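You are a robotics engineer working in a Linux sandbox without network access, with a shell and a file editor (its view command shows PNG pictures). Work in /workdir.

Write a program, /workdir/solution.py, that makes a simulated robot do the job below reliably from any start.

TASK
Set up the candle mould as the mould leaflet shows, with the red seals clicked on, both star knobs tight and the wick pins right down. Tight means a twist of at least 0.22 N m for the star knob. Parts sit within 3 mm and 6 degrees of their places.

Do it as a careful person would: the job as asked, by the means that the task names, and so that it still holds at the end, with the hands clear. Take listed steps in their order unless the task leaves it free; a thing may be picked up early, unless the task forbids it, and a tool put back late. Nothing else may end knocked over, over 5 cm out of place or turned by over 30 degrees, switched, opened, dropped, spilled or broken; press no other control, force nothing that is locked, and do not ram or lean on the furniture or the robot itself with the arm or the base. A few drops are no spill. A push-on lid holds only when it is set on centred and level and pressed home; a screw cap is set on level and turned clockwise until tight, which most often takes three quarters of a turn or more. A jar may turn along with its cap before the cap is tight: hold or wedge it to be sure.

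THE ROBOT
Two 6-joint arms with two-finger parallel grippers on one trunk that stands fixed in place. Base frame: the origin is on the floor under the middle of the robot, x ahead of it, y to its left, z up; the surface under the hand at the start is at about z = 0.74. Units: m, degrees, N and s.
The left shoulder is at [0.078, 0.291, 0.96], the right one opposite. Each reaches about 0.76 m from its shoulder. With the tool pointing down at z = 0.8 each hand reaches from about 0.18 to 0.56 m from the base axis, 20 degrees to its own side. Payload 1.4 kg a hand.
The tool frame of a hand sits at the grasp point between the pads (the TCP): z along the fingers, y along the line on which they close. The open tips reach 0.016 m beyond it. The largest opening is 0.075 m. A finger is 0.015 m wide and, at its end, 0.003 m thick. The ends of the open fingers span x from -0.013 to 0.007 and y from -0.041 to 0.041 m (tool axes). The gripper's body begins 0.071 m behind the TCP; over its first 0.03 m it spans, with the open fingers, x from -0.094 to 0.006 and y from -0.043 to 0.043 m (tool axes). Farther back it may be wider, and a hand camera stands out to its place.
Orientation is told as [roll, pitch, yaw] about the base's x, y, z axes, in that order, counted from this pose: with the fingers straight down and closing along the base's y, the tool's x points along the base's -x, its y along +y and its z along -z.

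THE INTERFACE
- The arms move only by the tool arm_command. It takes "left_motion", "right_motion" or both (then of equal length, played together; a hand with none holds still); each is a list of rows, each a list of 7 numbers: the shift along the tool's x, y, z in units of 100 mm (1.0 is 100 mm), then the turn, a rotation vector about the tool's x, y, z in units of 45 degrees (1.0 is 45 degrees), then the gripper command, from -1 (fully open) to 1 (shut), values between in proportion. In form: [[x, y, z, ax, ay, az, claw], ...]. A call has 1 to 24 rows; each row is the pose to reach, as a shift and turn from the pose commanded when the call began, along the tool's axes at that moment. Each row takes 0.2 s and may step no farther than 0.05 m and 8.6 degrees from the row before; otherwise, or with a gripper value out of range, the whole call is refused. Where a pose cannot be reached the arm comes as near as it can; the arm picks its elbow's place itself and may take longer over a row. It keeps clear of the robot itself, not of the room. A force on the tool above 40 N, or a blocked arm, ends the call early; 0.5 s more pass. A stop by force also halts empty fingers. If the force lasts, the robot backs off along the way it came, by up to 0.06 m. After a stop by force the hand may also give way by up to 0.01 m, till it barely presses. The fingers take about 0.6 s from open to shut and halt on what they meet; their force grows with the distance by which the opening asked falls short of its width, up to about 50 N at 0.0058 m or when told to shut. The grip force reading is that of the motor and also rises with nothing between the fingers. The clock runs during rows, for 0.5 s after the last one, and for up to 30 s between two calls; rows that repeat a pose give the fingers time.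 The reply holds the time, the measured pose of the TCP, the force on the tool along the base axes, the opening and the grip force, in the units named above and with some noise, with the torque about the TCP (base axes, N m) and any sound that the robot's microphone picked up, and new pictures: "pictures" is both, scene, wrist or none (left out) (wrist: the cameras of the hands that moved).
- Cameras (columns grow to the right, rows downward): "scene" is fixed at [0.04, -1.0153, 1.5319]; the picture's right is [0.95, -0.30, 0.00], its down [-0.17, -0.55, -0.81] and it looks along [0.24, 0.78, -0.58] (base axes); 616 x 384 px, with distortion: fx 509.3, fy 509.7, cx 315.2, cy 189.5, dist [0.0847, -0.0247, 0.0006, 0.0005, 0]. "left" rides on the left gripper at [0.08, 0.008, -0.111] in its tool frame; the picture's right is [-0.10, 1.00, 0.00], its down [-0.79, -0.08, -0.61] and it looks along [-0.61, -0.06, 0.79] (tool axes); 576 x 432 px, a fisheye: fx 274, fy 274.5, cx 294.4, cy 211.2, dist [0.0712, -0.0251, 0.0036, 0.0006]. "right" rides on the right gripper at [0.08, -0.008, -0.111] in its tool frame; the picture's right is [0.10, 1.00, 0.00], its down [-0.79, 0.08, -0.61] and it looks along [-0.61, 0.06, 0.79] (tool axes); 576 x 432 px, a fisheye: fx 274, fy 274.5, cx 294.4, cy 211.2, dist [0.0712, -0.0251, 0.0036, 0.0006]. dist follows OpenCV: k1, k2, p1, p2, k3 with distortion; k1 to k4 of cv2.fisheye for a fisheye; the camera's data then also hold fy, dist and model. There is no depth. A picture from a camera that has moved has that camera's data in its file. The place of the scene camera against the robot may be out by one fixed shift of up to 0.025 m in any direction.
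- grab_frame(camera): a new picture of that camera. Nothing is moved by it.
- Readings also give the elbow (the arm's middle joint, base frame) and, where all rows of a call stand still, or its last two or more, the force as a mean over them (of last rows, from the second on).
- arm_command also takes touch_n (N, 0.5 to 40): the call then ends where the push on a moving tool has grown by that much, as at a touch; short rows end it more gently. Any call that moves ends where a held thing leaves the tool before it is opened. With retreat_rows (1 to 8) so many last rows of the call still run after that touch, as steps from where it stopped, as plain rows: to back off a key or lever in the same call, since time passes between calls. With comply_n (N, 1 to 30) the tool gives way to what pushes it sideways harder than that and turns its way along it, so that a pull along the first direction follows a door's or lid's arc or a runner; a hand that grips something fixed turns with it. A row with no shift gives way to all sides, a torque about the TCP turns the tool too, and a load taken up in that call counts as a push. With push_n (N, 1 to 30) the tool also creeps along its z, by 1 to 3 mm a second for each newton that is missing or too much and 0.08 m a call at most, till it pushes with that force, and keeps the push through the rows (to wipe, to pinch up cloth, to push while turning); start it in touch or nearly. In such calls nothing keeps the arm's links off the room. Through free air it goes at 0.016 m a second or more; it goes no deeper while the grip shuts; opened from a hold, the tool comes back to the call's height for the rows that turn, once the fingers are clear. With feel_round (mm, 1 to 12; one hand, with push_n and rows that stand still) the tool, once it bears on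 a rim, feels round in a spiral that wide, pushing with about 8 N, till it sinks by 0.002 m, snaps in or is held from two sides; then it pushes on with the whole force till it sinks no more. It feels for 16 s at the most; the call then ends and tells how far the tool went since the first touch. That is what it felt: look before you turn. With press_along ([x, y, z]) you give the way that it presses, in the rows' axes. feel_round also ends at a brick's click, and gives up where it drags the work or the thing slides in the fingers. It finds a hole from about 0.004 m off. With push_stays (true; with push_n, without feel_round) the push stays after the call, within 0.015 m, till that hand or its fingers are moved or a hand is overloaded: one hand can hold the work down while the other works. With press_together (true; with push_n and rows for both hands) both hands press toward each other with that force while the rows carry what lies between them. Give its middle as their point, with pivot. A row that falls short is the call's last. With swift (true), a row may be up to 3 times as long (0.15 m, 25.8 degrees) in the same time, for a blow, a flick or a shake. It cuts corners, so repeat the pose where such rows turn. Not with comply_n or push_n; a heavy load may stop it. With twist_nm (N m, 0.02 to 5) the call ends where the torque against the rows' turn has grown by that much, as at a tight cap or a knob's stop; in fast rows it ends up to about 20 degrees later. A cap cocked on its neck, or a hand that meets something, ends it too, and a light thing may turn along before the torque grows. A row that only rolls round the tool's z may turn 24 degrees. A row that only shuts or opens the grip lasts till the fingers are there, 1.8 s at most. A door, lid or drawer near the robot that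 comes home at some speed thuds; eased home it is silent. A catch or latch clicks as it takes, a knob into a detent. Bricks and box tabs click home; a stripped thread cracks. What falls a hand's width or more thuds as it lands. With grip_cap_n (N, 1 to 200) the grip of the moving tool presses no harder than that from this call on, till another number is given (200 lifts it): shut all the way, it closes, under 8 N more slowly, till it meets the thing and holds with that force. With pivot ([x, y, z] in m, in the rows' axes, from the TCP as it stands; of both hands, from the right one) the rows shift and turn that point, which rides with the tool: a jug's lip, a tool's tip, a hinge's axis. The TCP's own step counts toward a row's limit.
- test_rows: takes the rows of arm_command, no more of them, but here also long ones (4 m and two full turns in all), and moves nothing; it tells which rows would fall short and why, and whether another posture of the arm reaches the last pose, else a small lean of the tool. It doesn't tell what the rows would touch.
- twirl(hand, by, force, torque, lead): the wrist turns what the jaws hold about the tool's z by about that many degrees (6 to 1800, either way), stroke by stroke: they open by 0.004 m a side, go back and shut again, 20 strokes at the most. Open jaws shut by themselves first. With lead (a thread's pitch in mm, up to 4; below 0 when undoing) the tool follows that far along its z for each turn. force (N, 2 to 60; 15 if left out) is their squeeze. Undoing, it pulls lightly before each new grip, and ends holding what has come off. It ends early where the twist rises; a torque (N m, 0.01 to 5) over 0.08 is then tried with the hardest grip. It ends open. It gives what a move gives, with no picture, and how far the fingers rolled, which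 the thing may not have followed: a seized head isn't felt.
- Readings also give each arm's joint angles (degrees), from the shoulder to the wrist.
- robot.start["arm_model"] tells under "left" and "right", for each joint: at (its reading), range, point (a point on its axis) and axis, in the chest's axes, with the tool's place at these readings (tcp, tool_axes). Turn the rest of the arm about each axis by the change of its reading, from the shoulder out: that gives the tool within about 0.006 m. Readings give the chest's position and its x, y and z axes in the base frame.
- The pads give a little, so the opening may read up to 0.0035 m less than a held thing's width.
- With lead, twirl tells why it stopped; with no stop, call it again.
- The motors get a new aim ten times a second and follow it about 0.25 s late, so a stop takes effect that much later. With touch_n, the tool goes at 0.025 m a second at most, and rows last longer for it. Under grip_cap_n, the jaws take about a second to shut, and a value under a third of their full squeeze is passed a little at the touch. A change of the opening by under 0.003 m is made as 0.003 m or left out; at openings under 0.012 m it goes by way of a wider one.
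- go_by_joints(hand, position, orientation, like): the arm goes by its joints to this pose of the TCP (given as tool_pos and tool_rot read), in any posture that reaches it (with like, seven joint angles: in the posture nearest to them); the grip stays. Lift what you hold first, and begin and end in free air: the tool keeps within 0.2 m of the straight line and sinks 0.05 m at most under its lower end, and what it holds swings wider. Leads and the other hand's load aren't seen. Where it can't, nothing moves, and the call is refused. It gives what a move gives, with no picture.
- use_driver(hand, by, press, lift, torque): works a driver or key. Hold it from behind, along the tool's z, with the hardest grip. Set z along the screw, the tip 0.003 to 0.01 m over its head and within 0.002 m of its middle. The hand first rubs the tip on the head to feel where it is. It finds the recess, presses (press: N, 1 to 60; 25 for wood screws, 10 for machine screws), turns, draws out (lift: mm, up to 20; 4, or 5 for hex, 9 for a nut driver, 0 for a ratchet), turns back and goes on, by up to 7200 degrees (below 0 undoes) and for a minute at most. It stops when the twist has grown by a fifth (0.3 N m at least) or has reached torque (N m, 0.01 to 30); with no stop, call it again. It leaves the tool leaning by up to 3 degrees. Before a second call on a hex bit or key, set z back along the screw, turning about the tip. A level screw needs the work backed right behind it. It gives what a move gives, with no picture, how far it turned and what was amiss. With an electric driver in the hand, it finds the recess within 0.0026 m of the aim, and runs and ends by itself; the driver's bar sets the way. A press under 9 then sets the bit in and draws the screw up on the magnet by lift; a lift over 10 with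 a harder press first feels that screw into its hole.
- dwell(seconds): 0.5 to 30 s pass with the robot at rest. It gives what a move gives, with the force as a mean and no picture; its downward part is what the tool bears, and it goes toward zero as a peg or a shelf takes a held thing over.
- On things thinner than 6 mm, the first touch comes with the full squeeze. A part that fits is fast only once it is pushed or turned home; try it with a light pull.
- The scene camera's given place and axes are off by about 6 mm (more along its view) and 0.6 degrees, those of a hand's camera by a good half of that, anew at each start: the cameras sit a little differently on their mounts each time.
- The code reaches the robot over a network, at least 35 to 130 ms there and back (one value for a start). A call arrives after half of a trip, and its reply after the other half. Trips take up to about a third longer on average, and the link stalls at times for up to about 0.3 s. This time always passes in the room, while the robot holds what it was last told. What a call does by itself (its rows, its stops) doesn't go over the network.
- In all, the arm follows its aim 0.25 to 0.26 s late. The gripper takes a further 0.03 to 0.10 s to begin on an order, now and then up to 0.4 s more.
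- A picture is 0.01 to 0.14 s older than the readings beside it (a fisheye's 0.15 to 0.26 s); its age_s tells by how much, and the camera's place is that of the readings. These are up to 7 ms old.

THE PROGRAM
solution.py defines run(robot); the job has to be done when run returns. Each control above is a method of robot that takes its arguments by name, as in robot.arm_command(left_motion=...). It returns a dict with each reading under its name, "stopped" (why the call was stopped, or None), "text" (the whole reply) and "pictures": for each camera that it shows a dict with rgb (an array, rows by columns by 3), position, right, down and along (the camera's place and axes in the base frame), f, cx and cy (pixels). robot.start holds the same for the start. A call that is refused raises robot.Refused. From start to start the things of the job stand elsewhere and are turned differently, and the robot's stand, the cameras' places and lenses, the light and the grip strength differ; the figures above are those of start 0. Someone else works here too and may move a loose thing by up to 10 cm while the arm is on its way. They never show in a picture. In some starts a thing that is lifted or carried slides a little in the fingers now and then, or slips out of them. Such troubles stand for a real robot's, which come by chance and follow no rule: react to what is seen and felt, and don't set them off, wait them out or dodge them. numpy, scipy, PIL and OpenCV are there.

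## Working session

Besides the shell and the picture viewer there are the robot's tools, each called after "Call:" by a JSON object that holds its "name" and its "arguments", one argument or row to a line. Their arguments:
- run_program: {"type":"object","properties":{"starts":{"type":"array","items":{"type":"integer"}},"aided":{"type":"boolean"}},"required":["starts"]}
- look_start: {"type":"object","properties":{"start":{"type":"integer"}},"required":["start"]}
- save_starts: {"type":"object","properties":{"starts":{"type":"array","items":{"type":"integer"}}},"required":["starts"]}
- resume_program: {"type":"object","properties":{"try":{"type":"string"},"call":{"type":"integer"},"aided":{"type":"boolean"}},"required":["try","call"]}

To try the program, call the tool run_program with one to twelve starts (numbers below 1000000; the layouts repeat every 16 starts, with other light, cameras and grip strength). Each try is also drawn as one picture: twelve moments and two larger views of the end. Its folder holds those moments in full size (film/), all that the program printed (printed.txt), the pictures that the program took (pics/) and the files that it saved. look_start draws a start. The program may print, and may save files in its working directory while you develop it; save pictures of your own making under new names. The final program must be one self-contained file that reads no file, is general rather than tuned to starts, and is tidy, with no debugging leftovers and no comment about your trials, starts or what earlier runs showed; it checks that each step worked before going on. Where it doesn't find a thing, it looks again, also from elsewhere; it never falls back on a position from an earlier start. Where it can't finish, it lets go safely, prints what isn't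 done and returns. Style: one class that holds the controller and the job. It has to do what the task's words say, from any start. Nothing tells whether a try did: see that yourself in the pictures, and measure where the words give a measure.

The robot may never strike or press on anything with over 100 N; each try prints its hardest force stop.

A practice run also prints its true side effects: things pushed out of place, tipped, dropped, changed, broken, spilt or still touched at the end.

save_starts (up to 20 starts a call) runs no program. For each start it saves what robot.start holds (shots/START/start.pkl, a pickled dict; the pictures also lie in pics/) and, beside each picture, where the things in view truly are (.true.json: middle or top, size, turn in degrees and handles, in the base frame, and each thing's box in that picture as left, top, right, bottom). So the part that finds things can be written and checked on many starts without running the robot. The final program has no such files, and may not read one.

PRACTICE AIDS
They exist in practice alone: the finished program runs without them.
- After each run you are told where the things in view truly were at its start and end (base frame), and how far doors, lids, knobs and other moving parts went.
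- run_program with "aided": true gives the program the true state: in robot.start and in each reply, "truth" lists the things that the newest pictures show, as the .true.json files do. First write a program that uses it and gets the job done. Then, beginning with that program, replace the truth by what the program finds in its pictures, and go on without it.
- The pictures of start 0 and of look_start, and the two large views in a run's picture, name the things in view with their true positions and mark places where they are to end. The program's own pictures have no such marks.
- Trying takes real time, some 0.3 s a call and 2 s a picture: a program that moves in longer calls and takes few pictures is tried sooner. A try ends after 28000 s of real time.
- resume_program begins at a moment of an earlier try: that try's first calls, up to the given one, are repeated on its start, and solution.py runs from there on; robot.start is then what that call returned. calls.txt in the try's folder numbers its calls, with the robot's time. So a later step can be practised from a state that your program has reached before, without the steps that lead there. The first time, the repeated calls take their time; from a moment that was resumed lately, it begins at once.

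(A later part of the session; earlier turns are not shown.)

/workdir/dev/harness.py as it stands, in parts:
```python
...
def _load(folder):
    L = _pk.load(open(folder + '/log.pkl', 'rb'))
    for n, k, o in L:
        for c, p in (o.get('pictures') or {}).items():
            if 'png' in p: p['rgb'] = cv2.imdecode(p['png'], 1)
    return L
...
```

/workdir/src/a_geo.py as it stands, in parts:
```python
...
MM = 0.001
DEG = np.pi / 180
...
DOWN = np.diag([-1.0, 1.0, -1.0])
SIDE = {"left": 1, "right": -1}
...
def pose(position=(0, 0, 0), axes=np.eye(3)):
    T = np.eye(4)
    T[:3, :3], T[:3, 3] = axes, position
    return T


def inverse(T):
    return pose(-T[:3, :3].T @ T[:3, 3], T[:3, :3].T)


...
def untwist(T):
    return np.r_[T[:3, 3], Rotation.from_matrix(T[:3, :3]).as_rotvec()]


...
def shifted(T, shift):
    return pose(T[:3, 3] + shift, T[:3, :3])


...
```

```bash
cd /workdir && cat dev/harness.py && cat dev/rp.py tl.sh dev/cmd.py dev/lay.py dev/dims.py && python3 dev/lay.py
```

```text
# ================= dev harness (never part of the final file)
import pickle as _pk, os as _os, traceback as _tb, time as _time
REPLAY = None
_LOG, _TXT, _FITS, _JOB = [], [], [], []
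def _say(*a): _TXT.append(' '.join(str(x) for x in a))
def _f(a, k=1, n=1): return '[' + ' '.join(f'{x*k:.{n}f}' for x in np.ravel(a)) + ']'
def _six(T): u = untwist(T); return _f(u[:3], 1e3) + _f(u[3:], 1 / DEG)
def _load(folder):
    L = _pk.load(open(folder + '/log.pkl', 'rb'))
    for n, k, o in L:
        for c, p in (o.get('pictures') or {}).items():
            if 'png' in p: p['rgb'] = cv2.imdecode(p['png'], 1)
    return L
class _Done(BaseException): pass
class _Robot:
    def __init__(s, robot, old=()):
        s.r, s.old, s.base = robot, list(old), np.zeros(3); s.Refused = getattr(robot, 'Refused', Exception)
        s.start = s.old[0][2] if s.old else robot.start; s.keep('start', {}, s.start)
    def keep(s, name, k, o):
        o2 = dict(o); o2['pictures'] = {}
        for c, p in (o.get('pictures') or {}).items():
            p['n'] = len(_LOG); q = {a: b for a, b in p.items() if a != 'rgb'}
            if s.r is not None and 'png' not in q: q['png'] = cv2.imencode('.png', p['rgb'], [cv2.IMWRITE_PNG_COMPRESSION, 1])[1]
            o2['pictures'][c] = q
        _LOG.append((name, k, o2))
    def __getattr__(s, name):
        def call(**k):
            i = len(_LOG)
            if i < len(s.old):
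                o = s.old[i][2]
                if s.old[i][0] != name: _say('DIVERGED', i, name, s.old[i][0]); raise _Done()
            elif s.r is None: raise _Done()
            else: o = getattr(s.r, name)(**k)
            s.keep(name, k, o)
            h = k.get('hand') or ('left' if 'left_motion' in k else 'right')
            if h + '_tool_pos' in o and _JOB:
                j = _JOB[0]; keep = j.now; j.now = o; T = j.tool(h); a = j.arms[h]; j.now = keep
                extra = [l for l in o['text'].split('\n') if l and not l.startswith(('left_', 'right_', 'chest', 'clock', 'left joints allow', 'right joints allow'))]
                opts = {a: (np.round(b, 2).tolist() if not isinstance(b, str) else b) for a, b in k.items() if 'motion' not in a and a not in ('hand', 'pictures')}
                ry = Rotation.from_matrix(T[:3, :3] @ DOWN).as_euler('ZYX')
                _say(f"#{i} {o['clock']:.0f}s {h[0]} {name[:5]}{len(k.get(h + '_motion', []))}{'P' if o.get('pictures') else ''}", opts or '', _f(T[:3, 3], 1e3), _f(ry, 1 / DEG, 0),
                     ('load' + _six(T @ a.held)) if a.load else '', 'F', _f(o[h + '_wrist_force'], 1, 0), _f(o[h + '_ft_torque'], 1, 2), f"w{o[h + '_gripper_width'] * 1e3:.1f} {o[h + '_finger_force']:.0f}N", o['stopped'] or '', ' | '.join(extra)[:300])
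                if o.get('truth'):
                    for t in o['truth']:
                        if t['name'] == 'mould base': s.base = np.array([*t['centre'][:2], .74])
                    for t in o['truth']:
                        if a.load and a.load.shape.name in t['name'] and np.linalg.norm(np.array(t['centre']) - s.base - T[:3, 3]) < .1:
                            _say('      true', t['name'], _f(np.array(t['centre']) - s.base, 1e3, 0), t['yaw'], t['tilt'], 'foot', round(t['foot_top_z'][0] * 1e3 - 740))
            return o
        return call
_mv, _fit, _run = make_view, fit, run
def make_view(picture, hand, width):
    v = _mv(picture, hand, width); v.n = picture.get('n'); v.rgb = picture['rgb']; return v
def fit(views, shape, guess, sigma, about=None, reaches=(5, 3, 2, 1.5), others=(), start=None):
    r = _fit(views, shape, guess, sigma, about, reaches, others, start)
    _FITS.append(Record(views=[Record(**vars(v)) for v in views], shape=shape, r=r, others=others, guess=guess)) if _KEEP else None
    d = r.pose[:3, 3] - guess[:3, 3]
    _say(f'   fit{len(_FITS) - 1 if _KEEP else ""} {shape.name} v{[v.n for v in views]} s{r.score:.2f}/{r.seen} b{r.blur:.1f}', _six(r.pose), 'd', _f(d, 1e3), _f(untwist(r.pose @ inverse(guess))[3:], 1 / DEG))
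    return r
_KEEP = _TRUTH = False
def _wrap(name):
    f = getattr(CandleMould, name)
    def g(s, *a, **k):
        if name == '__init__': _JOB[:] = []
        else: _say('>>', name, *[x.shape.name if hasattr(x, 'loose') else x.name if hasattr(x, 'name') else x for x in a if not isinstance(x, (np.ndarray, list))])
        try: r = f(s, *a, **k)
        except RuntimeError as e: _say('!!', name, e); raise
        if name == '__init__': _JOB.append(s)
        if name == 'plan' and r.cost < np.inf: _say('   plan', r.hand, f'cost {r.cost:.0f}', 'tilt', 180 - round(slant(r.held) / DEG))
        if name == 'survey':
            for p in s.parts: _say('   part', p.shape.name, _six(p.pose))
            for h, a in s.arms.items(): _say('   arm', h, len(a.sights), _f(a.errors[6:12], 1 / DEG), _f(a.errors[12:15], 1e3), _six(a.eye @ inverse(a.mount)))
        return r
    setattr(CandleMould, name, g)
for _n in list(vars(CandleMould)):
    if _n in ('__init__', 'survey', 'plan', 'take', 'bring', 'release') or _n.startswith(('fit_', 'tighten', 'recover', 'relay', 'check')): _wrap(_n)
def run(robot):
    t = _time.process_time()
    try: _run(_Robot(robot, _load('/workdir/runs/' + REPLAY[0])[:REPLAY[1] + 1] if REPLAY else ()))
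    except _Done: pass
    except Exception: print(_tb.format_exc()[-300:]); _say(_tb.format_exc())
    finally:
        _say('cpu', _time.process_time() - t)
        _pk.dump(_LOG, open('log.pkl', 'wb')); open('log.txt', 'w').write('\n'.join(_TXT) + '\n')
# offline replay: from rp import *; replay('005_start0'); show(fit numbers)
import sys
exec(''.join(open('/workdir/'+f).read() for f in('src/a_geo.py','src/b_shapes.py','src/c_job.py','dev/harness.py')))
np.set_printoptions(precision=2,suppress=True,linewidth=200)
def replay(folder,upto=None):
    global _KEEP
    _KEEP=True;_LOG.clear();_TXT.clear();_FITS.clear()
    L=_load('/workdir/runs/'+folder)
    try: _run(_Robot(None,L[:upto+1] if upto else L))
    except _Done: pass
    except RuntimeError as e: print('RuntimeError',e)
    open('/workdir/v/replay.txt','w').write('\n'.join(_TXT)+'\n');return _JOB[0]
def overlay(F,i=0,size=520,pad=25):
    v=F.views[i];e=visible_edges(v,F.shape,F.r.pose,F.others);u=project(v,apply(inverse(v.camera)@F.r.pose,e[:,:3] if len(e) else F.shape.points))
    c=(u.min(0)+u.max(0))/2;h=(u.max(0)-u.min(0)).max()/2+pad;s=size/(2*h)
    im=cv2.warpAffine(v.rgb[...,::-1],np.array([[s,0,size/2-s*c[0]],[0,s,size/2-s*c[1]]]),(size,size),flags=cv2.INTER_CUBIC)
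    if len(e):
        q,n,w=match_edges(v,inverse(v.camera)@F.r.pose,e,1.5);good=(abs(((u-q)*n).sum(1))<.9)&(w>.5)
        for p,g in zip(u,good): cv2.circle(im,tuple(np.round((p-c)*s+size/2).astype(int)),1,(255,255,0) if g else (255,0,255),-1)
    cv2.putText(im,f'{v.n} {F.shape.name} {F.r.score:.2f}',(4,16),0,.55,(0,255,255),1);return im
def show(nums,cols=3,size=520,out='/workdir/v/a.png'):
    t=[overlay(_FITS[n],0,size) if np.isscalar(n) else overlay(_FITS[n[0]],n[1],size) for n in nums]
    while len(t)%cols: t.append(0*t[0])
    cv2.imwrite(out,np.vstack([np.hstack(t[i:i+cols]) for i in range(0,len(t),cols)]))
def fits(): return _FITS
if __name__=='__main__':
    replay(sys.argv[1],int(sys.argv[2]) if len(sys.argv)>2 else None)
    if len(sys.argv)>3: show(eval(sys.argv[3]))
#!/bin/bash
# tl.sh RUN [from-pattern] [n] : log from the first line matching
awk -v p="${2:->> fit_seal}" 'f||$0~p{f=1;print}' /workdir/runs/$1/log.txt | head -${3:-200} | sed -e 's/arm_c/c/; s/  */ /g; s/mould //' | cut -c1-230
import sys;sys.path.insert(0,'dev')
from rp import *
import rp
L=rp._load('runs/'+sys.argv[1]);a,b=int(sys.argv[2]),int(sys.argv[3])
rd=lambda o,h:pose(o[h+'_tool_pos'],Rotation.from_euler('xyz',o[h+'_tool_rot'],degrees=True).as_matrix()@DOWN)
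cmd={h:rd(L[0][2],h) for h in SIDE}
for i,(n,k,o) in enumerate(L):
    for h in SIDE:
        if h+'_motion' in k:
            r=np.array(k[h+'_motion'][-1]);old=cmd[h];cmd[h]=cmd[h]@twist(np.r_[r[:3]*.1,r[3:6]*45*DEG]);R=rd(o,h)
            if a<=i<=b: print(i,h[0],len(k[h+'_motion']),f"{o['clock']:.1f}",'dq cmd',(joints(h,cmd[h])-joints(h,old)).round(4)/DEG,'err mm',(R-cmd[h])[:3,3]*1e3,'err q',(joints(h,R)-joints(h,cmd[h]))/DEG,(o['stopped'] or '')[60:])
            if o['stopped'] or 'push_n' in k: cmd[h]=R
print(L[62][2]['stopped'])
import json,glob,pickle,numpy as np
def layout(s):
    T={}
    for f in sorted(glob.glob(f'shots/{s}/pics/*.true.json')):
        for t in json.load(open(f))['things']:
            T[(t['name'],tuple(t['centre']))]=t
    return list(T.values())
if __name__=='__main__':
  for s in range(16):
    L=layout(s);o=[]
    for n,k in (('mould base','B'),('mould seal','s'),('mould tube','t'),('pouring plate','P'),('star knob','k'),('wick bar','W'),('pin block','b'),('mould leaflet','L')):
        for t in L:
            if t['name']==n: o.append(f"{k}({t['centre'][0]*1e3:.0f},{t['centre'][1]*1e3:.0f}"+(f",{t['yaw']:.0f}" if k in 'PWbL' else '')+')')
    print(s,' '.join(o))
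# fit free dims of an edge model over logged fits (each view has its own pose, held by prior)
from rp import *
import rp
def dims(items,E,d0,sigma,solids=(),free=None,Rs=(3,2,1.5,1.5,1.5),blur=.15):
    d=dict(d0);free=free or list(d0);X_={i:np.zeros(7) for i in range(len(items))}
    ev=lambda eye,dd:E(eye,Record(**{k:x*MM for k,x in dd.items()}))
    P=np.diag(1/np.r_[sigma,blur]**2)
    for R in Rs:
        Hs=np.eye(len(free))*.5;gs=np.array([d[k]-d0[k] for k in free])*.5;back=[];rr=[]
        for i,(v,T0,others) in enumerate(items):
            x=X_[i];T=T0@twist(x);eye=apply(inverse(T),v.camera[:3,3]);e=np.c_[ev(eye,d)];N=len(e)
            tag=Record(edges=lambda _:np.c_[e,np.arange(N)],solids=solids);ok=visible_edges(v,tag,T,others)[:,9].astype(int)
            if len(ok)<10: back.append(None);continue
            M=inverse(v.camera);q,n,w=match_edges(v,M@T,e[ok],R);sg=e[ok,6:].any(1)
            def res(x,dd):
                ee=ev(eye,dd)
                return ((project(v,apply(M@T0@twist(x),(ee if len(ee)==N else e)[ok,:3]))-q)*n).sum(1)+x[6]*sg
            r=res(x,d);A=np.array([(res(x+1e-6*s,d)-r)/1e-6 for s in np.eye(7)]).T;B=np.array([(res(x,{**d,k:d[k]+1e-4})-r)/1e-4 for k in free]).T
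            w=w/(1+(4*r/R)**2)/.45;Ai=np.linalg.inv(A.T@(A*w[:,None])+P);AB=A.T@(B*w[:,None]);Ar=A.T@(w*r)+P@x
            Hs+=B.T@(B*w[:,None])-AB.T@Ai@AB;gs+=B.T@(w*r)-AB.T@Ai@Ar;back.append((Ai,AB,Ar));rr.append(np.median(abs(r)))
        s=-np.linalg.solve(Hs,gs);d.update({k:d[k]+s[j] for j,k in enumerate(free)})
        for i,b in enumerate(back):
            if b: X_[i]=X_[i]-b[0]@(b[2]+b[1]@s)
    sd=np.sqrt(np.diag(np.linalg.inv(Hs)))
    print(len(items),'res',np.round(np.median(rr),3),' '.join(f'{k}={d[k]:.2f}({e:.2f})' for k,e in zip(free,sd)),'mean dz',np.round(np.mean([x[2] for x in X_.values()])*1e3,2),'blur',np.round(np.mean([x[6] for x in X_.values()]),2))
    return d
0 B(435,-75) s(475,108) s(377,76) t(540,-13) t(541,-106) P(270,66,-79) k(431,-255) k(407,-376) W(319,-181,-111) b(515,-269,-63) L(711,-75,-84)
1 B(435,-75) s(319,172) s(517,65) t(508,141) t(597,113) P(318,-189,-102) k(420,-274) k(357,-351) W(603,-272,-85) b(531,-257,-98)
2 B(385,-75) s(476,196) s(365,117) t(506,86) t(549,-36) P(231,41,-79) k(494,-108) k(364,-360) W(209,-280,92) b(470,-293,-108)
3 B(385,-125) s(445,44) s(373,53) t(438,160) t(529,-45) P(253,71,116) k(410,-317) k(556,-415) W(263,-370,-141) b(488,-262,-89) L(678,-138,-88)
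4 B(435,-225) s(418,42) s(532,-70) t(561,-182) t(306,-283) P(302,-91,-90) k(548,-348) k(373,-453) W(319,-452,84) b(560,-467,-87)
5 B(435,-175) s(305,95) s(451,-1) t(554,18) t(551,-169) P(300,-59,60) k(543,-311) k(417,-431) W(325,-332,-94) b(562,-401,-92)
6 B(435,-75) s(480,219) s(389,124) t(521,30) t(594,116) P(267,143,93) k(446,-237) k(334,-186) W(399,-393,-12) b(578,-182,-90)
7 B(485,-75) s(567,156) s(482,96) t(616,-61) t(395,-118) P(311,-37,-92) k(529,-240) k(525,-335) W(399,-302,119)
8 B(385,-125) s(393,54) s(287,-57) t(479,95) t(482,-69) P(298,194,95) k(472,-190) k(434,-325) W(257,-216,-108) b(512,-318,-81)
9 B(435,-75) s(439,165) s(520,26) t(536,156) t(543,-92) P(294,-249,91) k(364,-234) k(467,-294) W(303,11,81) b(567,-259,-102)
10 B(485,-225) s(446,53) s(485,-43) t(603,-68) t(624,-173) P(307,-86,89) k(416,-430) k(496,-429) W(386,-151,88)
11 B(385,-225) s(498,27) s(425,-38) t(284,-150) t(546,-94) P(287,75,88) k(471,-324) k(331,-488) W(256,-290,126)
12 s(385,187) s(435,81) t(513,103) t(575,2) P(279,-29,-111) k(539,-123) k(507,-371) W(332,-324,122) b(563,-281,-101)
13 B(435,-175) s(497,83) s(329,-89) t(299,-174) t(351,75) P(232,21,-93) k(394,-362) k(544,-498) W(531,-188,-84) b(515,-394,-111)
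14 B(435,-175) s(540,-7) s(440,-9) t(557,82) t(288,-190) P(311,15,-80) k(552,-289) k(433,-340) W(290,-355,-128) b(514,-443,-67)
15 B(385,-125) s(294,152) s(367,99) t(484,117) t(269,-208) P(278,-14,-94) k(326,-304) k(533,-416) W(199,66,100) b(485,-269,-101) L(669,-120,-83)
```

```bash
cd /workdir && ls runs/006_start0 runs/006_start0/pics | head -80 && tail -60 runs/006_start0/log.txt | cut -c1-260
```

```text
runs/006_start0:
calls.txt
film
film.png
log.pkl
log.txt
pics
printed.txt
solution.py

runs/006_start0/pics:
000_left.json
000_left.png
000_right.json
000_right.png
000_scene.json
000_scene.png
005_right.json
005_right.png
008_right.json
008_right.png
011_right.json
011_right.png
013_right.json
013_right.png
016_right.json
016_right.png
018_right.json
018_right.png
021_right.json
021_right.png
024_right.json
024_right.png
027_right.json
027_right.png
034_left.json
034_left.png
037_left.json
037_left.png
040_left.json
040_left.png
042_left.json
042_left.png
045_left.json
045_left.png
048_left.json
048_left.png
051_left.json
051_left.png
053_left.json
053_left.png
057_left.json
057_left.png
061_left.json
061_left.png
063_left.json
063_left.png
066_left.json
066_left.png
070_left.json
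070_left.png
074_left.json
074_left.png
076_left.json
076_left.png
079_left.json
079_left.png
081_left.json
081_left.png
085_left.json
085_left.png
086_left.json
086_left.png
089_left.json
089_left.png
098_right.json
098_right.png
100_right.json
100_right.png
      true mould seal [-2 30 35] 26.0 2 foot 24
   fit seal v[58] s0.97/74 b-0.2 [-0.1 31.8 25.5][0.0 -0.1 -135.0] d [0.1 0.1 0.3] [-0.3 -0.0 0.0]
   fit mould base v[58] s0.89/254 b0.3 [0.4 -0.3 0.7][-0.1 0.1 0.1] d [0.4 -0.3 0.7] [-0.1 0.1 0.1]
#59 141s l arm_c1  [0.5 31.8 47.3] [-135 2 -0] load[-1.8 29.6 27.2][0.0 -0.1 -135.2] F [1 -1 1] [-0.02 -0.01 -0.02] w42.2 22N  
      true mould seal [-1 29 37] 26.0 2 foot 26
#60 142s l arm_c4P  [0.5 31.8 47.2] [-135 2 -0] load[-1.8 29.6 27.1][0.0 -0.1 -135.2] F [1 -2 -1] [-0.01 -0.01 0.00] w42.2 22N  
      true mould seal [-1 29 37] 26.0 2 foot 26
   fit seal v[60] s0.92/74 b-0.1 [-0.7 29.6 27.2][-0.1 -0.6 -135.1] d [0.1 0.0 0.1] [-0.3 0.0 0.0]
   fit mould base v[60] s0.89/254 b0.3 [-0.3 -0.4 0.5][-0.0 0.2 0.0] d [-0.3 -0.4 0.5] [-0.0 0.2 0.0]
#61 144s l arm_c1  [1.8 30.8 48.1] [-135 2 -1] load[-0.6 28.8 28.2][-0.3 -0.0 -134.9] F [-3 4 0] [-0.04 -0.02 -0.04] w42.2 22N  
      true mould seal [0 28 39] 26.0 2 foot 28
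#62 146s l arm_c9 {'touch_n': 5} [1.6 32.4 35.5] [-135 3 -1] load[-0.7 30.5 15.6][0.0 0.5 -134.9] F [-0 2 1] [-0.01 0.00 -0.04] w42.2 22N stopped in row 9 (left hand): the force on the tool changed by as much as was asked; the commanded pose now lies on the ro
      true mould seal [0 30 26] 26.0 3 foot 14
#63 147s l arm_c4P  [1.6 32.3 35.5] [-135 3 -1] load[-0.7 30.4 15.6][0.0 0.5 -134.9] F [-1 0 0] [0.03 0.00 -0.01] w42.2 21N  
      true mould seal [0 30 26] 26.0 3 foot 14
#64 150s l arm_c12P {'push_n': 25, 'press_along': [-0.04, 0.01, 1.0]} [2.3 35.0 25.3] [-135 4 -1] load[0.5 33.6 5.2][2.1 1.6 -134.5] F [-4 0 26] [-0.19 -0.02 0.03] w42.6 19N  heard: snap
      true mould seal [0 30 24] 26.0 0 foot 14
>> release left
#65 152s l arm_c2  [-2.2 39.4 26.5] [-134 5 -3]  F [-8 2 26] [-0.57 -0.32 -0.15] w58.6 0N  
#66 153s l arm_c3  [-2.2 39.0 32.3] [-134 4 -3]  F [1 -1 1] [-0.02 -0.06 -0.03] w59.5 0N  
#67 154s l arm_c4P  [-2.2 38.9 32.3] [-134 4 -3]  F [1 -1 1] [0.00 0.02 0.00] w59.5 0N  
>> fit_seal -0.03
>> take seal
>> plan seal
   plan right cost 6 tilt 0
#68 160s l arm_c24  [-61.0 473.6 274.3] [-18 -6 5]  F [3 -0 1] [0.01 0.06 0.01] w59.5 0N  
#69 163s l arm_c12  [-230.3 535.2 272.6] [50 -11 1]  F [0 -1 -0] [0.01 -0.01 -0.02] w59.5 0N  
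#70 164s r arm_c2  [-233.9 -380.5 279.5] [-52 -11 -0]  F [0 1 0] [0.00 -0.01 -0.02] w60.2 0N  
#71 170s r arm_c24  [16.3 -27.6 232.8] [45 -9 -3]  F [-3 -2 -0] [0.03 -0.01 0.01] w60.2 0N  
#72 172s r arm_c8  [-57.7 149.9 172.4] [74 -8 -3]  F [-2 -4 -1] [0.00 -0.03 0.00] w60.2 0N  
#73 173s r arm_c4P  [-57.6 149.9 172.4] [74 -8 -3]  F [-2 -2 -2] [-0.01 -0.02 0.02] w60.2 0N  
   fit seal v[73] s1.00/89 b-0.0 [-57.3 151.6 -0.1][0.1 0.0 75.0] d [1.2 1.1 -0.1] [0.0 0.1 -0.0]
#74 175s r arm_c6  [-58.5 147.0 56.0] [75 -0 0]  F [0 1 1] [-0.04 0.02 -0.05] w60.2 0N  
#75 176s r arm_c4P  [-58.5 146.8 55.9] [75 -0 0]  F [-0 1 0] [-0.05 -0.02 0.01] w60.2 0N  
   fit seal v[75] s0.01/89 b-0.0 [-56.9 151.1 -0.0][0.0 -0.0 75.0] d [0.3 -0.6 -0.0] [0.0 0.0 0.0]
!! take the seal is not where it was
!! fit_seal the seal is not where it was
Traceback (most recent call last):
  File "solution.py", line 1068, in run
    try: _run(_Robot(robot, _load('/workdir/runs/' + REPLAY[0])[:REPLAY[1] + 1] if REPLAY else ()))
         ~~~~^^^^^^^^^^^^^^^^^^^^^^^^^^^^^^^^^^^^^^^^^^^^^^^^^^^^^^^^^^^^^^^^^^^^^^^^^^^^^^^^^^^^^^
  File "solution.py", line 987, in run
    CandleMould(robot).run()
    ~~~~~~~~~~~~~~~~~~~~~~^^
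  File "solution.py", line 979, in run
    self.fit_seal(y)
    ~~~~~~~~~~~~~^^^
  File "solution.py", line 1055, in g
    try: r = f(s, *a, **k)
             ~^^^^^^^^^^^^
  File "solution.py", line 957, in fit_seal
    hand = self.take(self.next_part(SEAL), goal)
  File "solution.py", line 1055, in g
    try: r = f(s, *a, **k)
             ~^^^^^^^^^^^^
  File "solution.py", line 914, in take
    raise RuntimeError(f"the {shape.name} is not where it was")
RuntimeError: the seal is not where it was

cpu 15.160450950000001
```

View /workdir/start0/pics/000_scene.png

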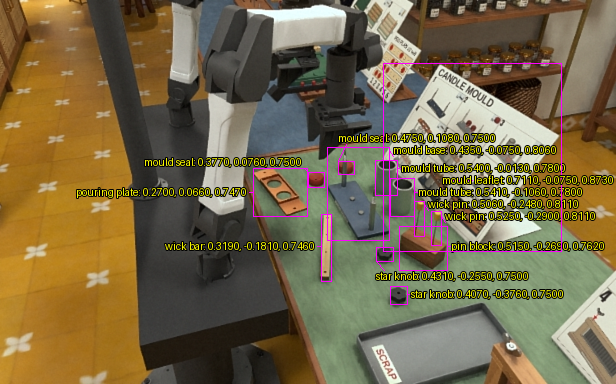

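```bash
cd /workdir && python3 dev/cmd.py 006_start0 1 75 | cut -c1-200 | awk 'NR>44' ; python3 - <<'E'
import sys;sys.path.insert(0,'dev')
import rp
L=rp._load('runs/006_start0')
print(L[64][2]['text'])
print([k for k in L[64][2]])
print(L[64][2]['truth'][:2])
E
```

```text
45 l 6 115.2 dq cmd [  0.27   2.96  21.61 -24.98   0.03  -0.15] err mm [-0.96 -0.21  1.07] err q [ 0.01 -0.29  0.32 -0.01 -0.12  0.22] 
46 l 4 116.6 dq cmd [0. 0. 0. 0. 0. 0.] err mm [-1.06 -0.21  1.07] err q [ 0.01 -0.32  0.37 -0.03 -0.12  0.22] 
47 l 5 118.6 dq cmd [ 0.07  3.04  1.75 -4.57 -0.01  0.05] err mm [ 0.16 -0.29  2.93] err q [-0.02 -0.57  0.38 -0.1  -0.07  0.21] 
48 l 4 119.9 dq cmd [0. 0. 0. 0. 0. 0.] err mm [ 0.06 -0.29  2.83] err q [-0.03 -0.47  0.23  0.05 -0.11  0.2 ] 
49 l 2 121.9 dq cmd [0. 0. 0. 0. 0. 0.] err mm [-0.24 -0.59  0.73] err q [ 0.03 -0.3   0.39 -0.29 -0.11  0.16] 
50 l 2 122.9 dq cmd [ 0.03 -1.59 -1.21  3.04 -0.02  0.05] err mm [-0.31  0.1  -1.89] err q [-0.04 -0.07  0.58 -0.63 -0.11  0.08] 
51 l 4 124.2 dq cmd [0. 0. 0. 0. 0. 0.] err mm [-0.31  0.1  -1.89] err q [-0.04 -0.07  0.58 -0.63 -0.11  0.08] 
52 l 24 129.7 dq cmd [ 14.99  -0.46 -31.67  30.5    1.62 -65.05] err mm [ 5.84 -4.24 -0.77] err q [-0.14 -1.04  2.04 -3.1  -0.28  0.12] 
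53 l 18 133.9 dq cmd [ 10.36   5.2   19.82 -23.2    0.87 -44.43] err mm [0.14 1.84 3.59] err q [-0.24 -0.91  0.91 -0.17 -0.27 -0.1 ] 
54 l 4 135.2 dq cmd [0. 0. 0. 0. 0. 0.] err mm [-0.16  1.84  0.59] err q [-0.18 -0.32  0.44 -0.   -0.18  0.06] 
55 l 1 136.3 dq cmd [ 0.45  1.28 -1.93  0.84  0.3   0.37] err mm [0.54 0.03 2.18] err q [-0.13 -0.27 -0.02  0.13 -0.26 -0.12] 
56 l 4 137.7 dq cmd [0. 0. 0. 0. 0. 0.] err mm [ 0.64 -0.27  2.38] err q [-0.15 -0.19 -0.24  0.27 -0.36 -0.14] 
57 l 1 138.7 dq cmd [-0.11  0.06  0.3   0.03 -0.35  0.02] err mm [0.61 1.06 0.21] err q [-0.18 -0.12  0.15 -0.   -0.15 -0.19] 
58 l 4 140.1 dq cmd [0. 0. 0. 0. 0. 0.] err mm [0.61 0.76 0.41] err q [-0.15 -0.2   0.27 -0.14 -0.14 -0.16] 
59 l 1 141.1 dq cmd [-0.05  0.38 -1.29  0.92 -0.05  0.06] err mm [-0.13  0.55  0.7 ] err q [-0.06 -0.72  1.24 -0.8  -0.08 -0.28] 
60 l 4 142.5 dq cmd [0. 0. 0. 0. 0. 0.] err mm [-0.13  0.55  0.6 ] err q [-0.06 -0.71  1.25 -0.81 -0.08 -0.28] 
61 l 1 143.6 dq cmd [ 0.05  0.79 -1.43  1.11  0.18  0.15] err mm [ 0.43 -0.69  1.84] err q [-0.07 -0.39  0.3  -0.26 -0.27 -0.1 ] 
62 l 9 146.1 dq cmd [ 0.02  1.23  1.5  -2.73 -0.    0.02] err mm [0.36 0.91 6.18] err q [-0.06 -0.68 -0.07  0.73  0.11 -0.1 ] by as much as was asked; the commanded pose now lies on the row's line, as
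63 l 4 147.4 dq cmd [0. 0. 0. 0. 0. 0.] err mm [ 0.  -0.1  0. ] err q [ 0.01  0.03 -0.06  0.03  0.    0.01] 
64 l 12 150.4 dq cmd [0. 0. 0. 0. 0. 0.] err mm [  0.6   2.6 -10.5] err q [ 0.33  1.01  0.79 -1.45  1.8   0.7 ] 
65 l 2 151.6 dq cmd [0. 0. 0. 0. 0. 0.] err mm [-4.8  4.7  0.8] err q [ 0.07  0.54 -1.22  2.61  0.05  0.47] 
66 l 3 152.8 dq cmd [ 0.03 -1.33 -3.29  6.6   0.05  0.43] err mm [  0.03  -0.95 -19.15] err q [-0.25  1.32  1.6  -3.05 -0.99 -0.27] 
67 l 4 154.1 dq cmd [0. 0. 0. 0. 0. 0.] err mm [  0.03  -1.05 -19.15] err q [-0.28  1.33  1.56 -3.03 -1.09 -0.3 ] 
68 l 24 160.2 dq cmd [-62.07 -55.55  31.06  11.34  -1.15  54.44] err mm [  7.63   2.18 -32.33] err q [-0.62  1.92  5.02 -5.13 -1.33 -1.06] 
69 l 12 163.2 dq cmd [-37.22 -25.57  24.82  -3.1   -1.68  30.46] err mm [  6.44   3.65 -28.78] err q [ 0.68  1.87  5.18 -5.04  0.05  0.15] 
70 r 2 164.3 dq cmd [0. 0. 0. 0. 0. 0.] err mm [ 0.54  0.35 -1.03] err q [ 0.13  0.26  0.03  0.02 -0.01  0.14] 
71 r 24 169.8 dq cmd [ 78.63  53.63 -52.81   1.66  -0.99 -18.22] err mm [-1.69  2.16  2.36] err q [ 0.18 -0.28 -0.09  0.14 -0.31  0.56] 
72 r 8 172.0 dq cmd [ 23.72  17.39 -18.24   1.33  -0.55  -5.9 ] err mm [ 0.11  2.47 -1.77] err q [ 0.09  0.18  0.07 -0.59 -0.14  0.39] 
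73 r 4 173.3 dq cmd [0. 0. 0. 0. 0. 0.] err mm [ 0.21  2.47 -1.77] err q [ 0.08  0.22  0.01 -0.55 -0.14  0.38] 
74 r 6 175.2 dq cmd [ 0.22 14.46  0.73 -6.17 -0.18 -0.74] err mm [1.28 0.52 4.34] err q [-0.16 -0.16 -0.71  0.56 -0.19  0.13] 
75 r 4 176.5 dq cmd [0. 0. 0. 0. 0. 0.] err mm [1.28 0.32 4.24] err q [-0.17 -0.25 -0.52  0.45 -0.19  0.11] 
stopped in row 9 (left hand): the force on the tool changed by as much as was asked; the commanded pose now lies on the row's line, as far along as the tool got
clock: 150.4
left_tool_pos: [0.4335, -0.0509, 0.7674]
left_tool_rot: [1.2, 2.7, -134.6]
left_wrist_force: [-4.2, 0.1, 25.6]
left_mean force: [-3.62, -0.27, 19.22]
left_ft_torque: [-0.19, -0.02, 0.03]
left_gripper_width: 0.0426
left_finger_force: 19.2
left_joint angles: [49.0, 67.1, 0.0, 49.8, 62.1, 92.8, -85.6]
left_elbow: [0.233, 0.101, 1.0629]
right_tool_pos: [0.1982, -0.4662, 1.023]
right_tool_rot: [-0.4, -14.6, -50.5]
right_wrist_force: [0.1, 0.1, -0.5]
right_mean force: [0.07, -0.16, -0.02]
right_ft_torque: [-0.01, -0.01, -0.02]
right_gripper_width: 0.0749
right_finger_force: 0.0
right_joint angles: [-50.0, -15.1, 0.0, 107.0, 73.5, 90.5, 0.5]
right_elbow: [0.0289, -0.2629, 1.2149]
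left joints allow a turn about the tool's z of: [30.0, -30.0]
chest position: [-0.0004, -0.0, 0.96]
chest axes: [[1.0, 0.0, 0.0005], [0.0, 1.0, 0.0], [-0.0005, 0.0, 1.0]]
heard: snap
['stopped', 'text', 'clock', 'left_tool_pos', 'left_tool_rot', 'left_wrist_force', 'left_mean force', 'left_ft_torque', 'left_gripper_width', 'left_finger_force', 'left_joint angles', 'left_elbow', 'right_tool_pos', 'right_tool_rot', 'right_wrist_force', 'right_mean force', 'right_ft_torque', 'right_gripper_width', 'right_finger_force', 'right_joint angles', 'right_elbow', "left joints allow a turn about the tool's z of", 'chest position', 'chest axes', 'heard', 'truth', 'pictures']
[{'name': 'mould tube', 'centre': [0.54, -0.013, 0.78], 'size': [0.05, 0.05, 0.08], 'yaw': -60.0, 'tilt': 0, 'foot_top_z': [0.74, 0.82]}, {'name': 'wick pin', 'centre': [0.506, -0.248, 0.811], 'size': [0.014, 0.014, 0.13], 'yaw': -63.0, 'tilt': 1, 'foot_top_z': [0.746, 0.876]}]
```

```bash
cd /workdir && cat runs/006_start0/printed.txt | cut -c1-400 | tail -30; tail -5 runs/006_start0/calls.txt | cut -c1-300
```

```text
in fit_seal
    hand = self.take(self.next_part(SEAL), goal)
  File "solution.py", line 1055, in g
    try: r = f(s, *a, **k)
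             ~^^^^^^^^^^^^
  File "solution.py", line 914, in take
    raise RuntimeError(f"the {shape.name} is not where it was")
RuntimeError: the seal is not where it was

71 169.8 s arm_command
72 172.0 s arm_command
73 173.3 s arm_command
74 175.2 s arm_command
75 176.5 s arm_command
```

```bash
cd /workdir && cat > dev/s1.py <<'E'

import pickle
def run(robot):
    out=[]
    def rd(o,h): return pose(o[h+'_tool_pos'],Rotation.from_euler('xyz',o[h+'_tool_rot'],degrees=True).as_matrix()@DOWN)
    for h,pos,rot in (('right',[0.43,-0.17,0.93],[0,0,20]),('left',[0.44,-0.03,0.93],[0,0,-90])):
        o=robot.go_by_joints(hand=h,position=pos,orientation=rot)
        cmd=pose(pos,Rotation.from_euler('xyz',rot,degrees=True).as_matrix()@DOWN)
        def note(tag,o):
            R=rd(o,h);out.append(f"{h[0]} {tag:14s} {o['clock']:.1f} err {np.round((R-cmd)[:3,3]*1e3,1)} {np.round(untwist(R@inverse(cmd))[3:]/DEG,1)} F {o[h+'_wrist_force']} {o['stopped'] or ''}")
        note('gbj',o); out.append(o['text'][-300:])
        for i in range(4): note('dwell1',robot.dwell(seconds=1))
        def mv(d,n=1,hold=0,**k):
            nonlocal cmd
            rows=[[*(cmd[:3,:3].T@np.array(d)*MM*(i+1)/n/0.1).tolist(),0,0,0,-1] for i in range(n)]
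            o=robot.arm_command(**{h+'_motion':rows+rows[-1:]*hold},**k);cmd=shifted(cmd,np.array(d)*MM);note(f'{d}',o)
        for d in ([1,0,0],[-1,0,0],[0,1,0],[0,-1,0],[0,0,1],[0,0,-1],[2,2,0],[-.5,0,0],[0,-.5,0],[-1.5,-1.5,0]):
            mv(d)
            for i in range(2): note('  dwell1',robot.dwell(seconds=1))
        mv([0,0,40],4)
        for i in range(3): note('  dwell1',robot.dwell(seconds=1))
        mv([0,0,-40],4)
        for i in range(3): note('  dwell1',robot.dwell(seconds=1))
        for i in range(8): mv([0,0,-3],2)
        note('  dwell3',robot.dwell(seconds=3))
        mv([0,0,24],3,4)
        mv([0,0,-24],12,0)
        note('  dwell3',robot.dwell(seconds=3))
        p=(cmd[:3,3]+[0,0,.003]).tolist();o=robot.go_by_joints(hand=h,position=p,orientation=rot);cmd=shifted(cmd,[0,0,.003]);note('gbj small',o)
        note('  dwell3',robot.dwell(seconds=3))
        robot.go_by_joints(hand=h,position=[0.25,0.4*SIDE[h],1.0],orientation=[0,0,0])
    open('out.txt','w').write('\n'.join(out))
E
cat src/a_geo.py dev/s1.py > solution.py
```

```text
(no output)
```

Call:
{"name": "run_program", "arguments": {
  "starts": [0]
}}

```text
start 0: the program crashed; ended at 83 s after 59 calls; force stops 0; side effects: none; picture: runs/007_start0/film.png
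truly, at the start (base frame, m): mould tube middle [0.54, -0.013, 0.78], turned -60.0 degrees; wick pin middle [0.506, -0.248, 0.811], turned -63.0 degrees; mould tube middle [0.541, -0.106, 0.78], turned -84.0 degrees; wick pin middle [0.525, -0.29, 0.811], turned -63.0 degrees; pouring plate middle [0.27, 0.066, 0.747], turned -79.0 degrees; wick bar middle [0.319, -0.181, 0.746], turned -111.0 degrees; mould seal middle [0.475, 0.108, 0.75], turned 161.0 degrees; star knob middle [0.431, -0.255, 0.75], turned -90.0 degrees; mould seal middle [0.377, 0.076, 0.75], turned 3.0 degrees; star knob middle [0.407, -0.376, 0.75], turned -54.0 degrees; mould base middle [0.435, -0.075, 0.806], turned -90.0 degrees; pin block middle [0.515, -0.269, 0.762], turned -63.0 degrees; mould leaflet middle [0.711, -0.075, 0.873], turned -84.0 degrees; brass link middle [0.513, 0.463, 0.76], turned -90.0 degrees
truly, at the end (base frame, m): mould tube middle [0.54, -0.013, 0.78], turned -60.0 degrees; wick pin middle [0.506, -0.248, 0.811], turned -63.0 degrees; mould tube middle [0.541, -0.106, 0.78], turned -84.0 degrees; wick pin middle [0.525, -0.29, 0.811], turned -63.0 degrees; pouring plate middle [0.27, 0.066, 0.747], turned -79.0 degrees; wick bar middle [0.319, -0.181, 0.746], turned -111.0 degrees; mould seal middle [0.475, 0.108, 0.75], turned 161.0 degrees; star knob middle [0.431, -0.255, 0.75], turned -90.0 degrees; mould seal middle [0.377, 0.076, 0.75], turned 3.0 degrees; star knob middle [0.407, -0.376, 0.75], turned -54.0 degrees; scrap tray middle [0.42, -0.51, 0.752], turned -90.0 degrees; wing nut middle [0.46, -0.626, 0.885], turned -90.0 degrees; mould base middle [0.435, -0.075, 0.806], turned -90.0 degrees; pin block middle [0.515, -0.269, 0.762], turned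 -63.0 degrees; reed cap middle [0.46, -0.755, 0.863], turned -90.0 degrees; brass link middle [0.513, 0.463, 0.76], turned -90.0 degrees
Traceback (most recent call last):
  File "solution.py", line 363, in run
    o=robot.go_by_joints(hand=h,position=pos,orientation=rot)
Refused: it found no way there; nothing moved
```

```bash
cd /workdir && sed -i "s/('left',\[0.44,-0.03,0.93\],\[0,0,-90\])/('left',[0.40,0.03,0.93],[0,0,-60])/; s/^        robot.go_by_joints(hand=h,position=\[0.25.*/        open('out.txt','w').write('\\\\n'.join(out));robot.go_by_joints(hand=h,position=[0.25,0.4*SIDE[h],1.0],orientation=[0,0,0])/" dev/s1.py && tail -3 dev/s1.py && cat src/a_geo.py dev/s1.py > solution.py
```

```text
        note('  dwell3',robot.dwell(seconds=3))
        open('out.txt','w').write('\n'.join(out));robot.go_by_joints(hand=h,position=[0.25,0.4*SIDE[h],1.0],orientation=[0,0,0])
    open('out.txt','w').write('\n'.join(out))
```

Call:
{"name": "run_program", "arguments": {
  "starts": [0],
  "aided": true
}}

```text
start 0: the program ran to its end; ended at 167 s after 116 calls; force stops 0; side effects: none; picture: runs/008_start0/film.png
truly, at the start (base frame, m): mould tube middle [0.54, -0.013, 0.78], turned -60.0 degrees; wick pin middle [0.506, -0.248, 0.811], turned -63.0 degrees; mould tube middle [0.541, -0.106, 0.78], turned -84.0 degrees; wick pin middle [0.525, -0.29, 0.811], turned -63.0 degrees; pouring plate middle [0.27, 0.066, 0.747], turned -79.0 degrees; wick bar middle [0.319, -0.181, 0.746], turned -111.0 degrees; mould seal middle [0.475, 0.108, 0.75], turned 161.0 degrees; star knob middle [0.431, -0.255, 0.75], turned -90.0 degrees; mould seal middle [0.377, 0.076, 0.75], turned 3.0 degrees; star knob middle [0.407, -0.376, 0.75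], turned -54.0 degrees; mould base middle [0.435, -0.075, 0.806], turned -90.0 degrees; pin block middle [0.515, -0.269, 0.762], turned -63.0 degrees; mould leaflet middle [0.711, -0.075, 0.873], turned -84.0 degrees; brass link middle [0.513, 0.463, 0.76], turned -90.0 degrees
truly, at the end (base frame, m): mould tube middle [0.54, -0.013, 0.78], turned -60.0 degrees; wick pin middle [0.506, -0.248, 0.811], turned -63.0 degrees; mould tube middle [0.541, -0.106, 0.78], turned -84.0 degrees; wick pin middle [0.525, -0.29, 0.811], turned -63.0 degrees; pouring plate middle [0.27, 0.066, 0.747], turned -79.0 degrees; wick bar middle [0.319, -0.181, 0.746], turned -111.0 degrees; mould seal middle [0.475, 0.108, 0.75], turned 161.0 degrees; star knob middle [0.431, -0.255, 0.75], turned -90.0 degrees; mould seal middle [0.377, 0.076, 0.75], turned 3.0 degrees; star knob middle [0.407, -0.376, 0.75], turned -54.0 degrees; scrap tray middle [0.42, -0.51, 0.752], turned -90.0 degrees; wing nut middle [0.46, -0.626, 0.885], turned -90.0 degrees; brass link middle [0.513, 0.463, 0.76], turned -90.0 degrees; brass link middle [0.513, 0.507, 0.76], turned -90.0 degrees; pin block middle [0.515, -0.269, 0.762], turned -63.0 degrees; brass link middle [0.585, 0.463, 0.76], turned -90.0 degrees
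```

```bash
cd /workdir && sed -e 's/  */ /g; s/ F .*//' runs/008_start0/out.txt | grep -v '^right_\|^left_\|^chest' | paste - - - | cut -c1-220
```

```text
r gbj 1.0 err [0.4 0.6 1.3] [ 0. -0.4 -0.1]	, -0.4, -0.8]	r dwell1 2.6 err [0.6 0.6 1.3] [ 0.1 -0.5 -0.1]
r dwell1 4.2 err [0.7 0.6 1.2] [ 0.1 -0.5 -0.1]	r dwell1 5.7 err [0.7 0.6 1.2] [ 0.1 -0.5 -0.1]	r dwell1 7.3 err [0.7 0.6 1.2] [ 0.1 -0.5 -0.1]
r [1, 0, 0] 8.0 err [0.4 0.3 0.4] [ 0. -0.4 -0.1]	r dwell1 9.6 err [0.5 0.4 0.4] [ 0. -0.4 -0.1]	r dwell1 11.1 err [0.5 0.4 0.4] [ 0. -0.4 -0.1]
r [-1, 0, 0] 11.9 err [1.4 0.4 0.2] [ 0. -0.4 -0.1]	r dwell1 13.4 err [1.3 0.4 0.1] [ 0. -0.4 -0.1]	r dwell1 15.0 err [1.3 0.4 0. ] [ 0. -0.4 -0.1]
r [0, 1, 0] 15.8 err [ 1.2 0.3 -0.3] [ 0. -0.4 -0. ]	r dwell1 17.3 err [ 1.2 0.3 -0.4] [ 0. -0.4 -0. ]	r dwell1 18.9 err [ 1.1 0.3 -0.4] [ 0. -0.3 -0. ]
r [0, -1, 0] 19.7 err [ 1.1 1.3 -0.4] [ 0. -0.3 -0. ]	r dwell1 21.2 err [ 1.1 1.3 -0.5] [ 0. -0.3 -0. ]	r dwell1 22.8 err [ 1.1 1.3 -0.5] [ 0. -0.3 -0. ]
r [0, 0, 1] 23.6 err [ 0.2 0.7 -0.9] [-0. -0.2 -0. ]	r dwell1 25.1 err [ 0.3 0.8 -0.9] [-0. -0.2 -0. ]	r dwell1 26.7 err [ 0.3 0.8 -0.8] [-0. -0.2 -0. ]
r [0, 0, -1] 27.4 err [0.6 0.3 0. ] [-0. -0.2 -0.1]	r dwell1 29.0 err [0.5 0.3 0. ] [-0. -0.2 -0.1]	r dwell1 30.5 err [0.5 0.3 0. ] [-0. -0.2 -0.1]
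r [2, 2, 0] 31.3 err [0.8 0. 0.7] [ 0. -0.3 -0. ]	r dwell1 32.9 err [1.3 0.2 1.2] [ 0. -0.4 -0. ]	r dwell1 34.4 err [1.3 0.2 1.2] [ 0. -0.4 -0. ]
r [-0.5, 0, 0] 35.2 err [ 1.4 -0.1 0.7] [ 0. -0.3 -0. ]	r dwell1 36.7 err [ 1.3 -0.1 0.6] [ 0. -0.3 -0. ]	r dwell1 38.3 err [ 1.2 -0.1 0.6] [ 0. -0.3 -0. ]
r [0, -0.5, 0] 39.1 err [-0.6 -0.6 -0.8] [-0.1 0.2 -0.1]	r dwell1 40.7 err [-0.2 -0.5 -0.5] [-0.1 0.1 0. ]	r dwell1 42.3 err [-0.2 -0.5 -0.5] [-0.1 0.1 0. ]
r [-1.5, -1.5, 0] 43.0 err [ 0. 0.3 -0.7] [-0.2 0.2 -0.1]	r dwell1 44.6 err [ 0. 0.3 -0.6] [-0.2 0.2 -0.1]	r dwell1 46.1 err [-0.1 0.3 -0.6] [-0.2 0.2 -0.1]
r [0, 0, 40] 47.5 err [ 6. 2.6 -0.5] [ 0.5 -1.5 -0. ]	r dwell1 49.0 err [ 6.2 2.7 -0.4] [ 0.5 -1.6 -0. ]	r dwell1 50.6 err [ 6.2 2.7 -0.4] [ 0.5 -1.6 -0. ]
r dwell1 52.2 err [ 6.3 2.7 -0.4] [ 0.5 -1.6 -0. ]	r [0, 0, -40] 53.5 err [-0.5 -0.5 0. ] [-0.2 0.3 -0.1]	r dwell1 55.1 err [-0.7 -0.5 0. ] [-0.2 0.3 -0.1]
r dwell1 56.6 err [-0.7 -0.5 0. ] [-0.2 0.3 -0.1]	r dwell1 58.2 err [-0.7 -0.5 0. ] [-0.2 0.3 -0.1]	r [0, 0, -3] 59.1 err [-1.1 -0.6 0.1] [-0.3 0.4 -0.1]
r [0, 0, -3] 60.1 err [-1.4 -1. -0.9] [-0.2 0.3 -0.2]	r [0, 0, -3] 61.1 err [-0.5 -0.7 0.8] [-0.2 0.2 -0.2]	r [0, 0, -3] 62.0 err [-0.4 -0.5 0.4] [-0.2 0.2 -0.1]
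r [0, 0, -3] 63.0 err [-0.8 -1. 0.2] [-0.2 0.2 -0.2]	r [0, 0, -3] 64.0 err [-0.8 -0.2 0.8] [-0.2 0.2 -0.1]	r [0, 0, -3] 64.9 err [0.4 0.2 1.3] [-0.1 -0. -0.1]
r [0, 0, -3] 65.9 err [-0.1 0.3 0.8] [-0.2 0.2 -0.1]	r dwell3 69.5 err [0. 0.4 0.7] [-0.2 0.2 -0.1]	r [0, 0, 24] 71.4 err [ 0.1 1. -0.7] [-0.1 0.1 0. ]
r [0, 0, -24] 74.4 err [-0.2 -0.4 -0.1] [-0.1 0.1 -0.1]	r dwell3 77.9 err [-0.5 -0.5 -0.4] [-0.2 0.2 -0.1]	r gbj small 78.7 err [ 0. 0.3 -1.2] [-0.1 0.1 -0.1]
r dwell3 82.3 err [ 0.2 0.3 -1.1] [-0.1 0.1 -0.1]	l gbj 84.8 err [ 5.4 -5.2 -1.3] [-1.3 -1.5 0.1]	]
l dwell1 86.4 err [ 5.9 -6.3 -0.5] [-1.6 -1.6 0.1]	l dwell1 87.9 err [ 5.9 -6.4 -0.5] [-1.6 -1.6 0.1]	l dwell1 89.5 err [ 6. -6.4 -0.5] [-1.6 -1.6 0.1]
l dwell1 91.0 err [ 6. -6.4 -0.4] [-1.6 -1.6 0.1]	l [1, 0, 0] 91.8 err [ 6.6 -7.3 -0.8] [-1.7 -1.8 0.1]	l dwell1 93.3 err [ 6.6 -7.3 -0.9] [-1.7 -1.8 0.1]
l dwell1 94.9 err [ 6.6 -7.4 -0.9] [-1.7 -1.8 0.1]	l [-1, 0, 0] 95.7 err [ 5.8 -6.2 -2.8] [-1.3 -1.5 0.1]	l dwell1 97.2 err [ 5.8 -6.1 -2.8] [-1.3 -1.5 0.1]
l dwell1 98.8 err [ 5.8 -6.1 -2.8] [-1.3 -1.5 0.1]	l [0, 1, 0] 99.5 err [ 4.8 -6.1 -3.3] [-1.2 -1.1 0.1]	l dwell1 101.1 err [ 4.6 -5.9 -2.9] [-1.2 -1.1 0.1]
l dwell1 102.6 err [ 4.5 -5.9 -2.9] [-1.2 -1.1 0.1]	l [0, -1, 0] 103.4 err [ 5.8 -6.7 -0.9] [-1.6 -1.7 0.1]	l dwell1 105.0 err [ 5.9 -6.7 -0.8] [-1.6 -1.7 0.1]
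l dwell1 106.5 err [ 5.9 -6.8 -0.8] [-1.6 -1.7 0.1]	l [0, 0, 1] 107.3 err [ 7.4 -7.1 -0.9] [-1.8 -1.9 0.1]	l dwell1 108.8 err [ 7.6 -7.3 -0.6] [-1.8 -2. 0.1]
l dwell1 110.4 err [ 7.6 -7.3 -0.6] [-1.8 -2. 0.1]	l [0, 0, -1] 111.2 err [ 7. -7.1 -0.3] [-1.8 -1.9 0.1]	l dwell1 112.7 err [ 7. -7.1 -0.4] [-1.7 -1.9 0.1]
l dwell1 114.3 err [ 6.9 -7.1 -0.4] [-1.7 -1.9 0.1]	l [2, 2, 0] 115.0 err [ 5.8 -7.4 -1. ] [-1.6 -1.7 0.1]	l dwell1 116.6 err [ 6.3 -7.6 -0.8] [-1.6 -1.8 0.1]
l dwell1 118.1 err [ 6.3 -7.8 -1. ] [-1.7 -1.8 0.2]	l [-0.5, 0, 0] 118.9 err [ 6.8 -7.8 -1. ] [-1.7 -1.9 0.2]	l dwell1 120.5 err [ 6.9 -7.8 -1. ] [-1.7 -1.9 0.2]
l dwell1 122.0 err [ 6.9 -7.8 -1. ] [-1.7 -1.9 0.2]	l [0, -0.5, 0] 122.8 err [ 7. -7.3 -1.1] [-1.7 -1.9 0.2]	l dwell1 124.3 err [ 7. -7.3 -1.1] [-1.7 -1.9 0.2]
l dwell1 125.9 err [ 7. -7.3 -1. ] [-1.7 -1.9 0.2]	l [-1.5, -1.5, 0] 126.6 err [ 6.8 -6.3 -2. ] [-1.5 -1.7 0. ]	l dwell1 128.2 err [ 6.9 -6.3 -1.9] [-1.6 -1.7 0. ]
l dwell1 129.8 err [ 6.9 -6.3 -1.8] [-1.6 -1.7 0. ]	l [0, 0, 40] 130.5 err [ 10.3 -9.7 -37. ] [-2.4 -2.7 -0.1]	l dwell1 132.1 err [ 10.5 -9.7 -37.1] [-2.4 -2.7 -0.1]
l dwell1 133.6 err [ 10.5 -9.7 -37.1] [-2.4 -2.7 -0.1]	l dwell1 135.2 err [ 10.5 -9.7 -37.1] [-2.4 -2.7 -0.1]	l [0, 0, -40] 136.5 err [ -2.2 0.6 -37.2] [0.1 0.2 0. ]
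l dwell1 138.1 err [ -2.3 0.7 -37.2] [0.1 0.3 0. ]	l dwell1 139.7 err [ -2.3 0.7 -37.1] [0.1 0.3 0. ]	l dwell1 141.2 err [ -2.3 0.7 -37.1] [0.1 0.3 0. ]
l [0, 0, -3] 142.2 err [ -1.7 0. -37.2] [ 0. 0.1 -0.1]	l [0, 0, -3] 143.1 err [ -0.8 -0.4 -34.9] [-0.1 -0.1 -0. ]	l [0, 0, -3] 144.1 err [ -1. 0.8 -36.3] [0. 0.1 0.1]
l [0, 0, -3] 145.1 err [ -0.8 0.6 -35.8] [-0.1 0.1 0.1]	l [0, 0, -3] 146.0 err [ -2. 0.5 -37. ] [0.1 0.2 0. ]	l [0, 0, -3] 147.0 err [ -2.2 0.9 -36.8] [0. 0.1 0. ]
l [0, 0, -3] 147.9 err [ -2.1 -0.1 -35.8] [-0. 0.1 -0.1]	l [0, 0, -3] 148.9 err [ -2.3 0.6 -36.4] [0. 0.1 0. ]	l dwell3 152.5 err [ -2.3 0.5 -36.3] [-0.1 0.1 -0. ]
l [0, 0, 24] 154.4 err [ -1.5 1. -38.4] [-0.1 -0.1 -0. ]	l [0, 0, -24] 157.4 err [ -1.4 1.3 -34.7] [-0.1 0.1 0.1]	l dwell3 160.9 err [ -1.4 1.2 -34.6] [0. 0. 0.1]
l gbj small 161.8 err [-0.3 -0.7 0.4] [-0.3 -0.3 0. ]	l dwell3 165.4 err [-0.3 -0.8 0.5] [-0.3 -0.3 0. ]	
```

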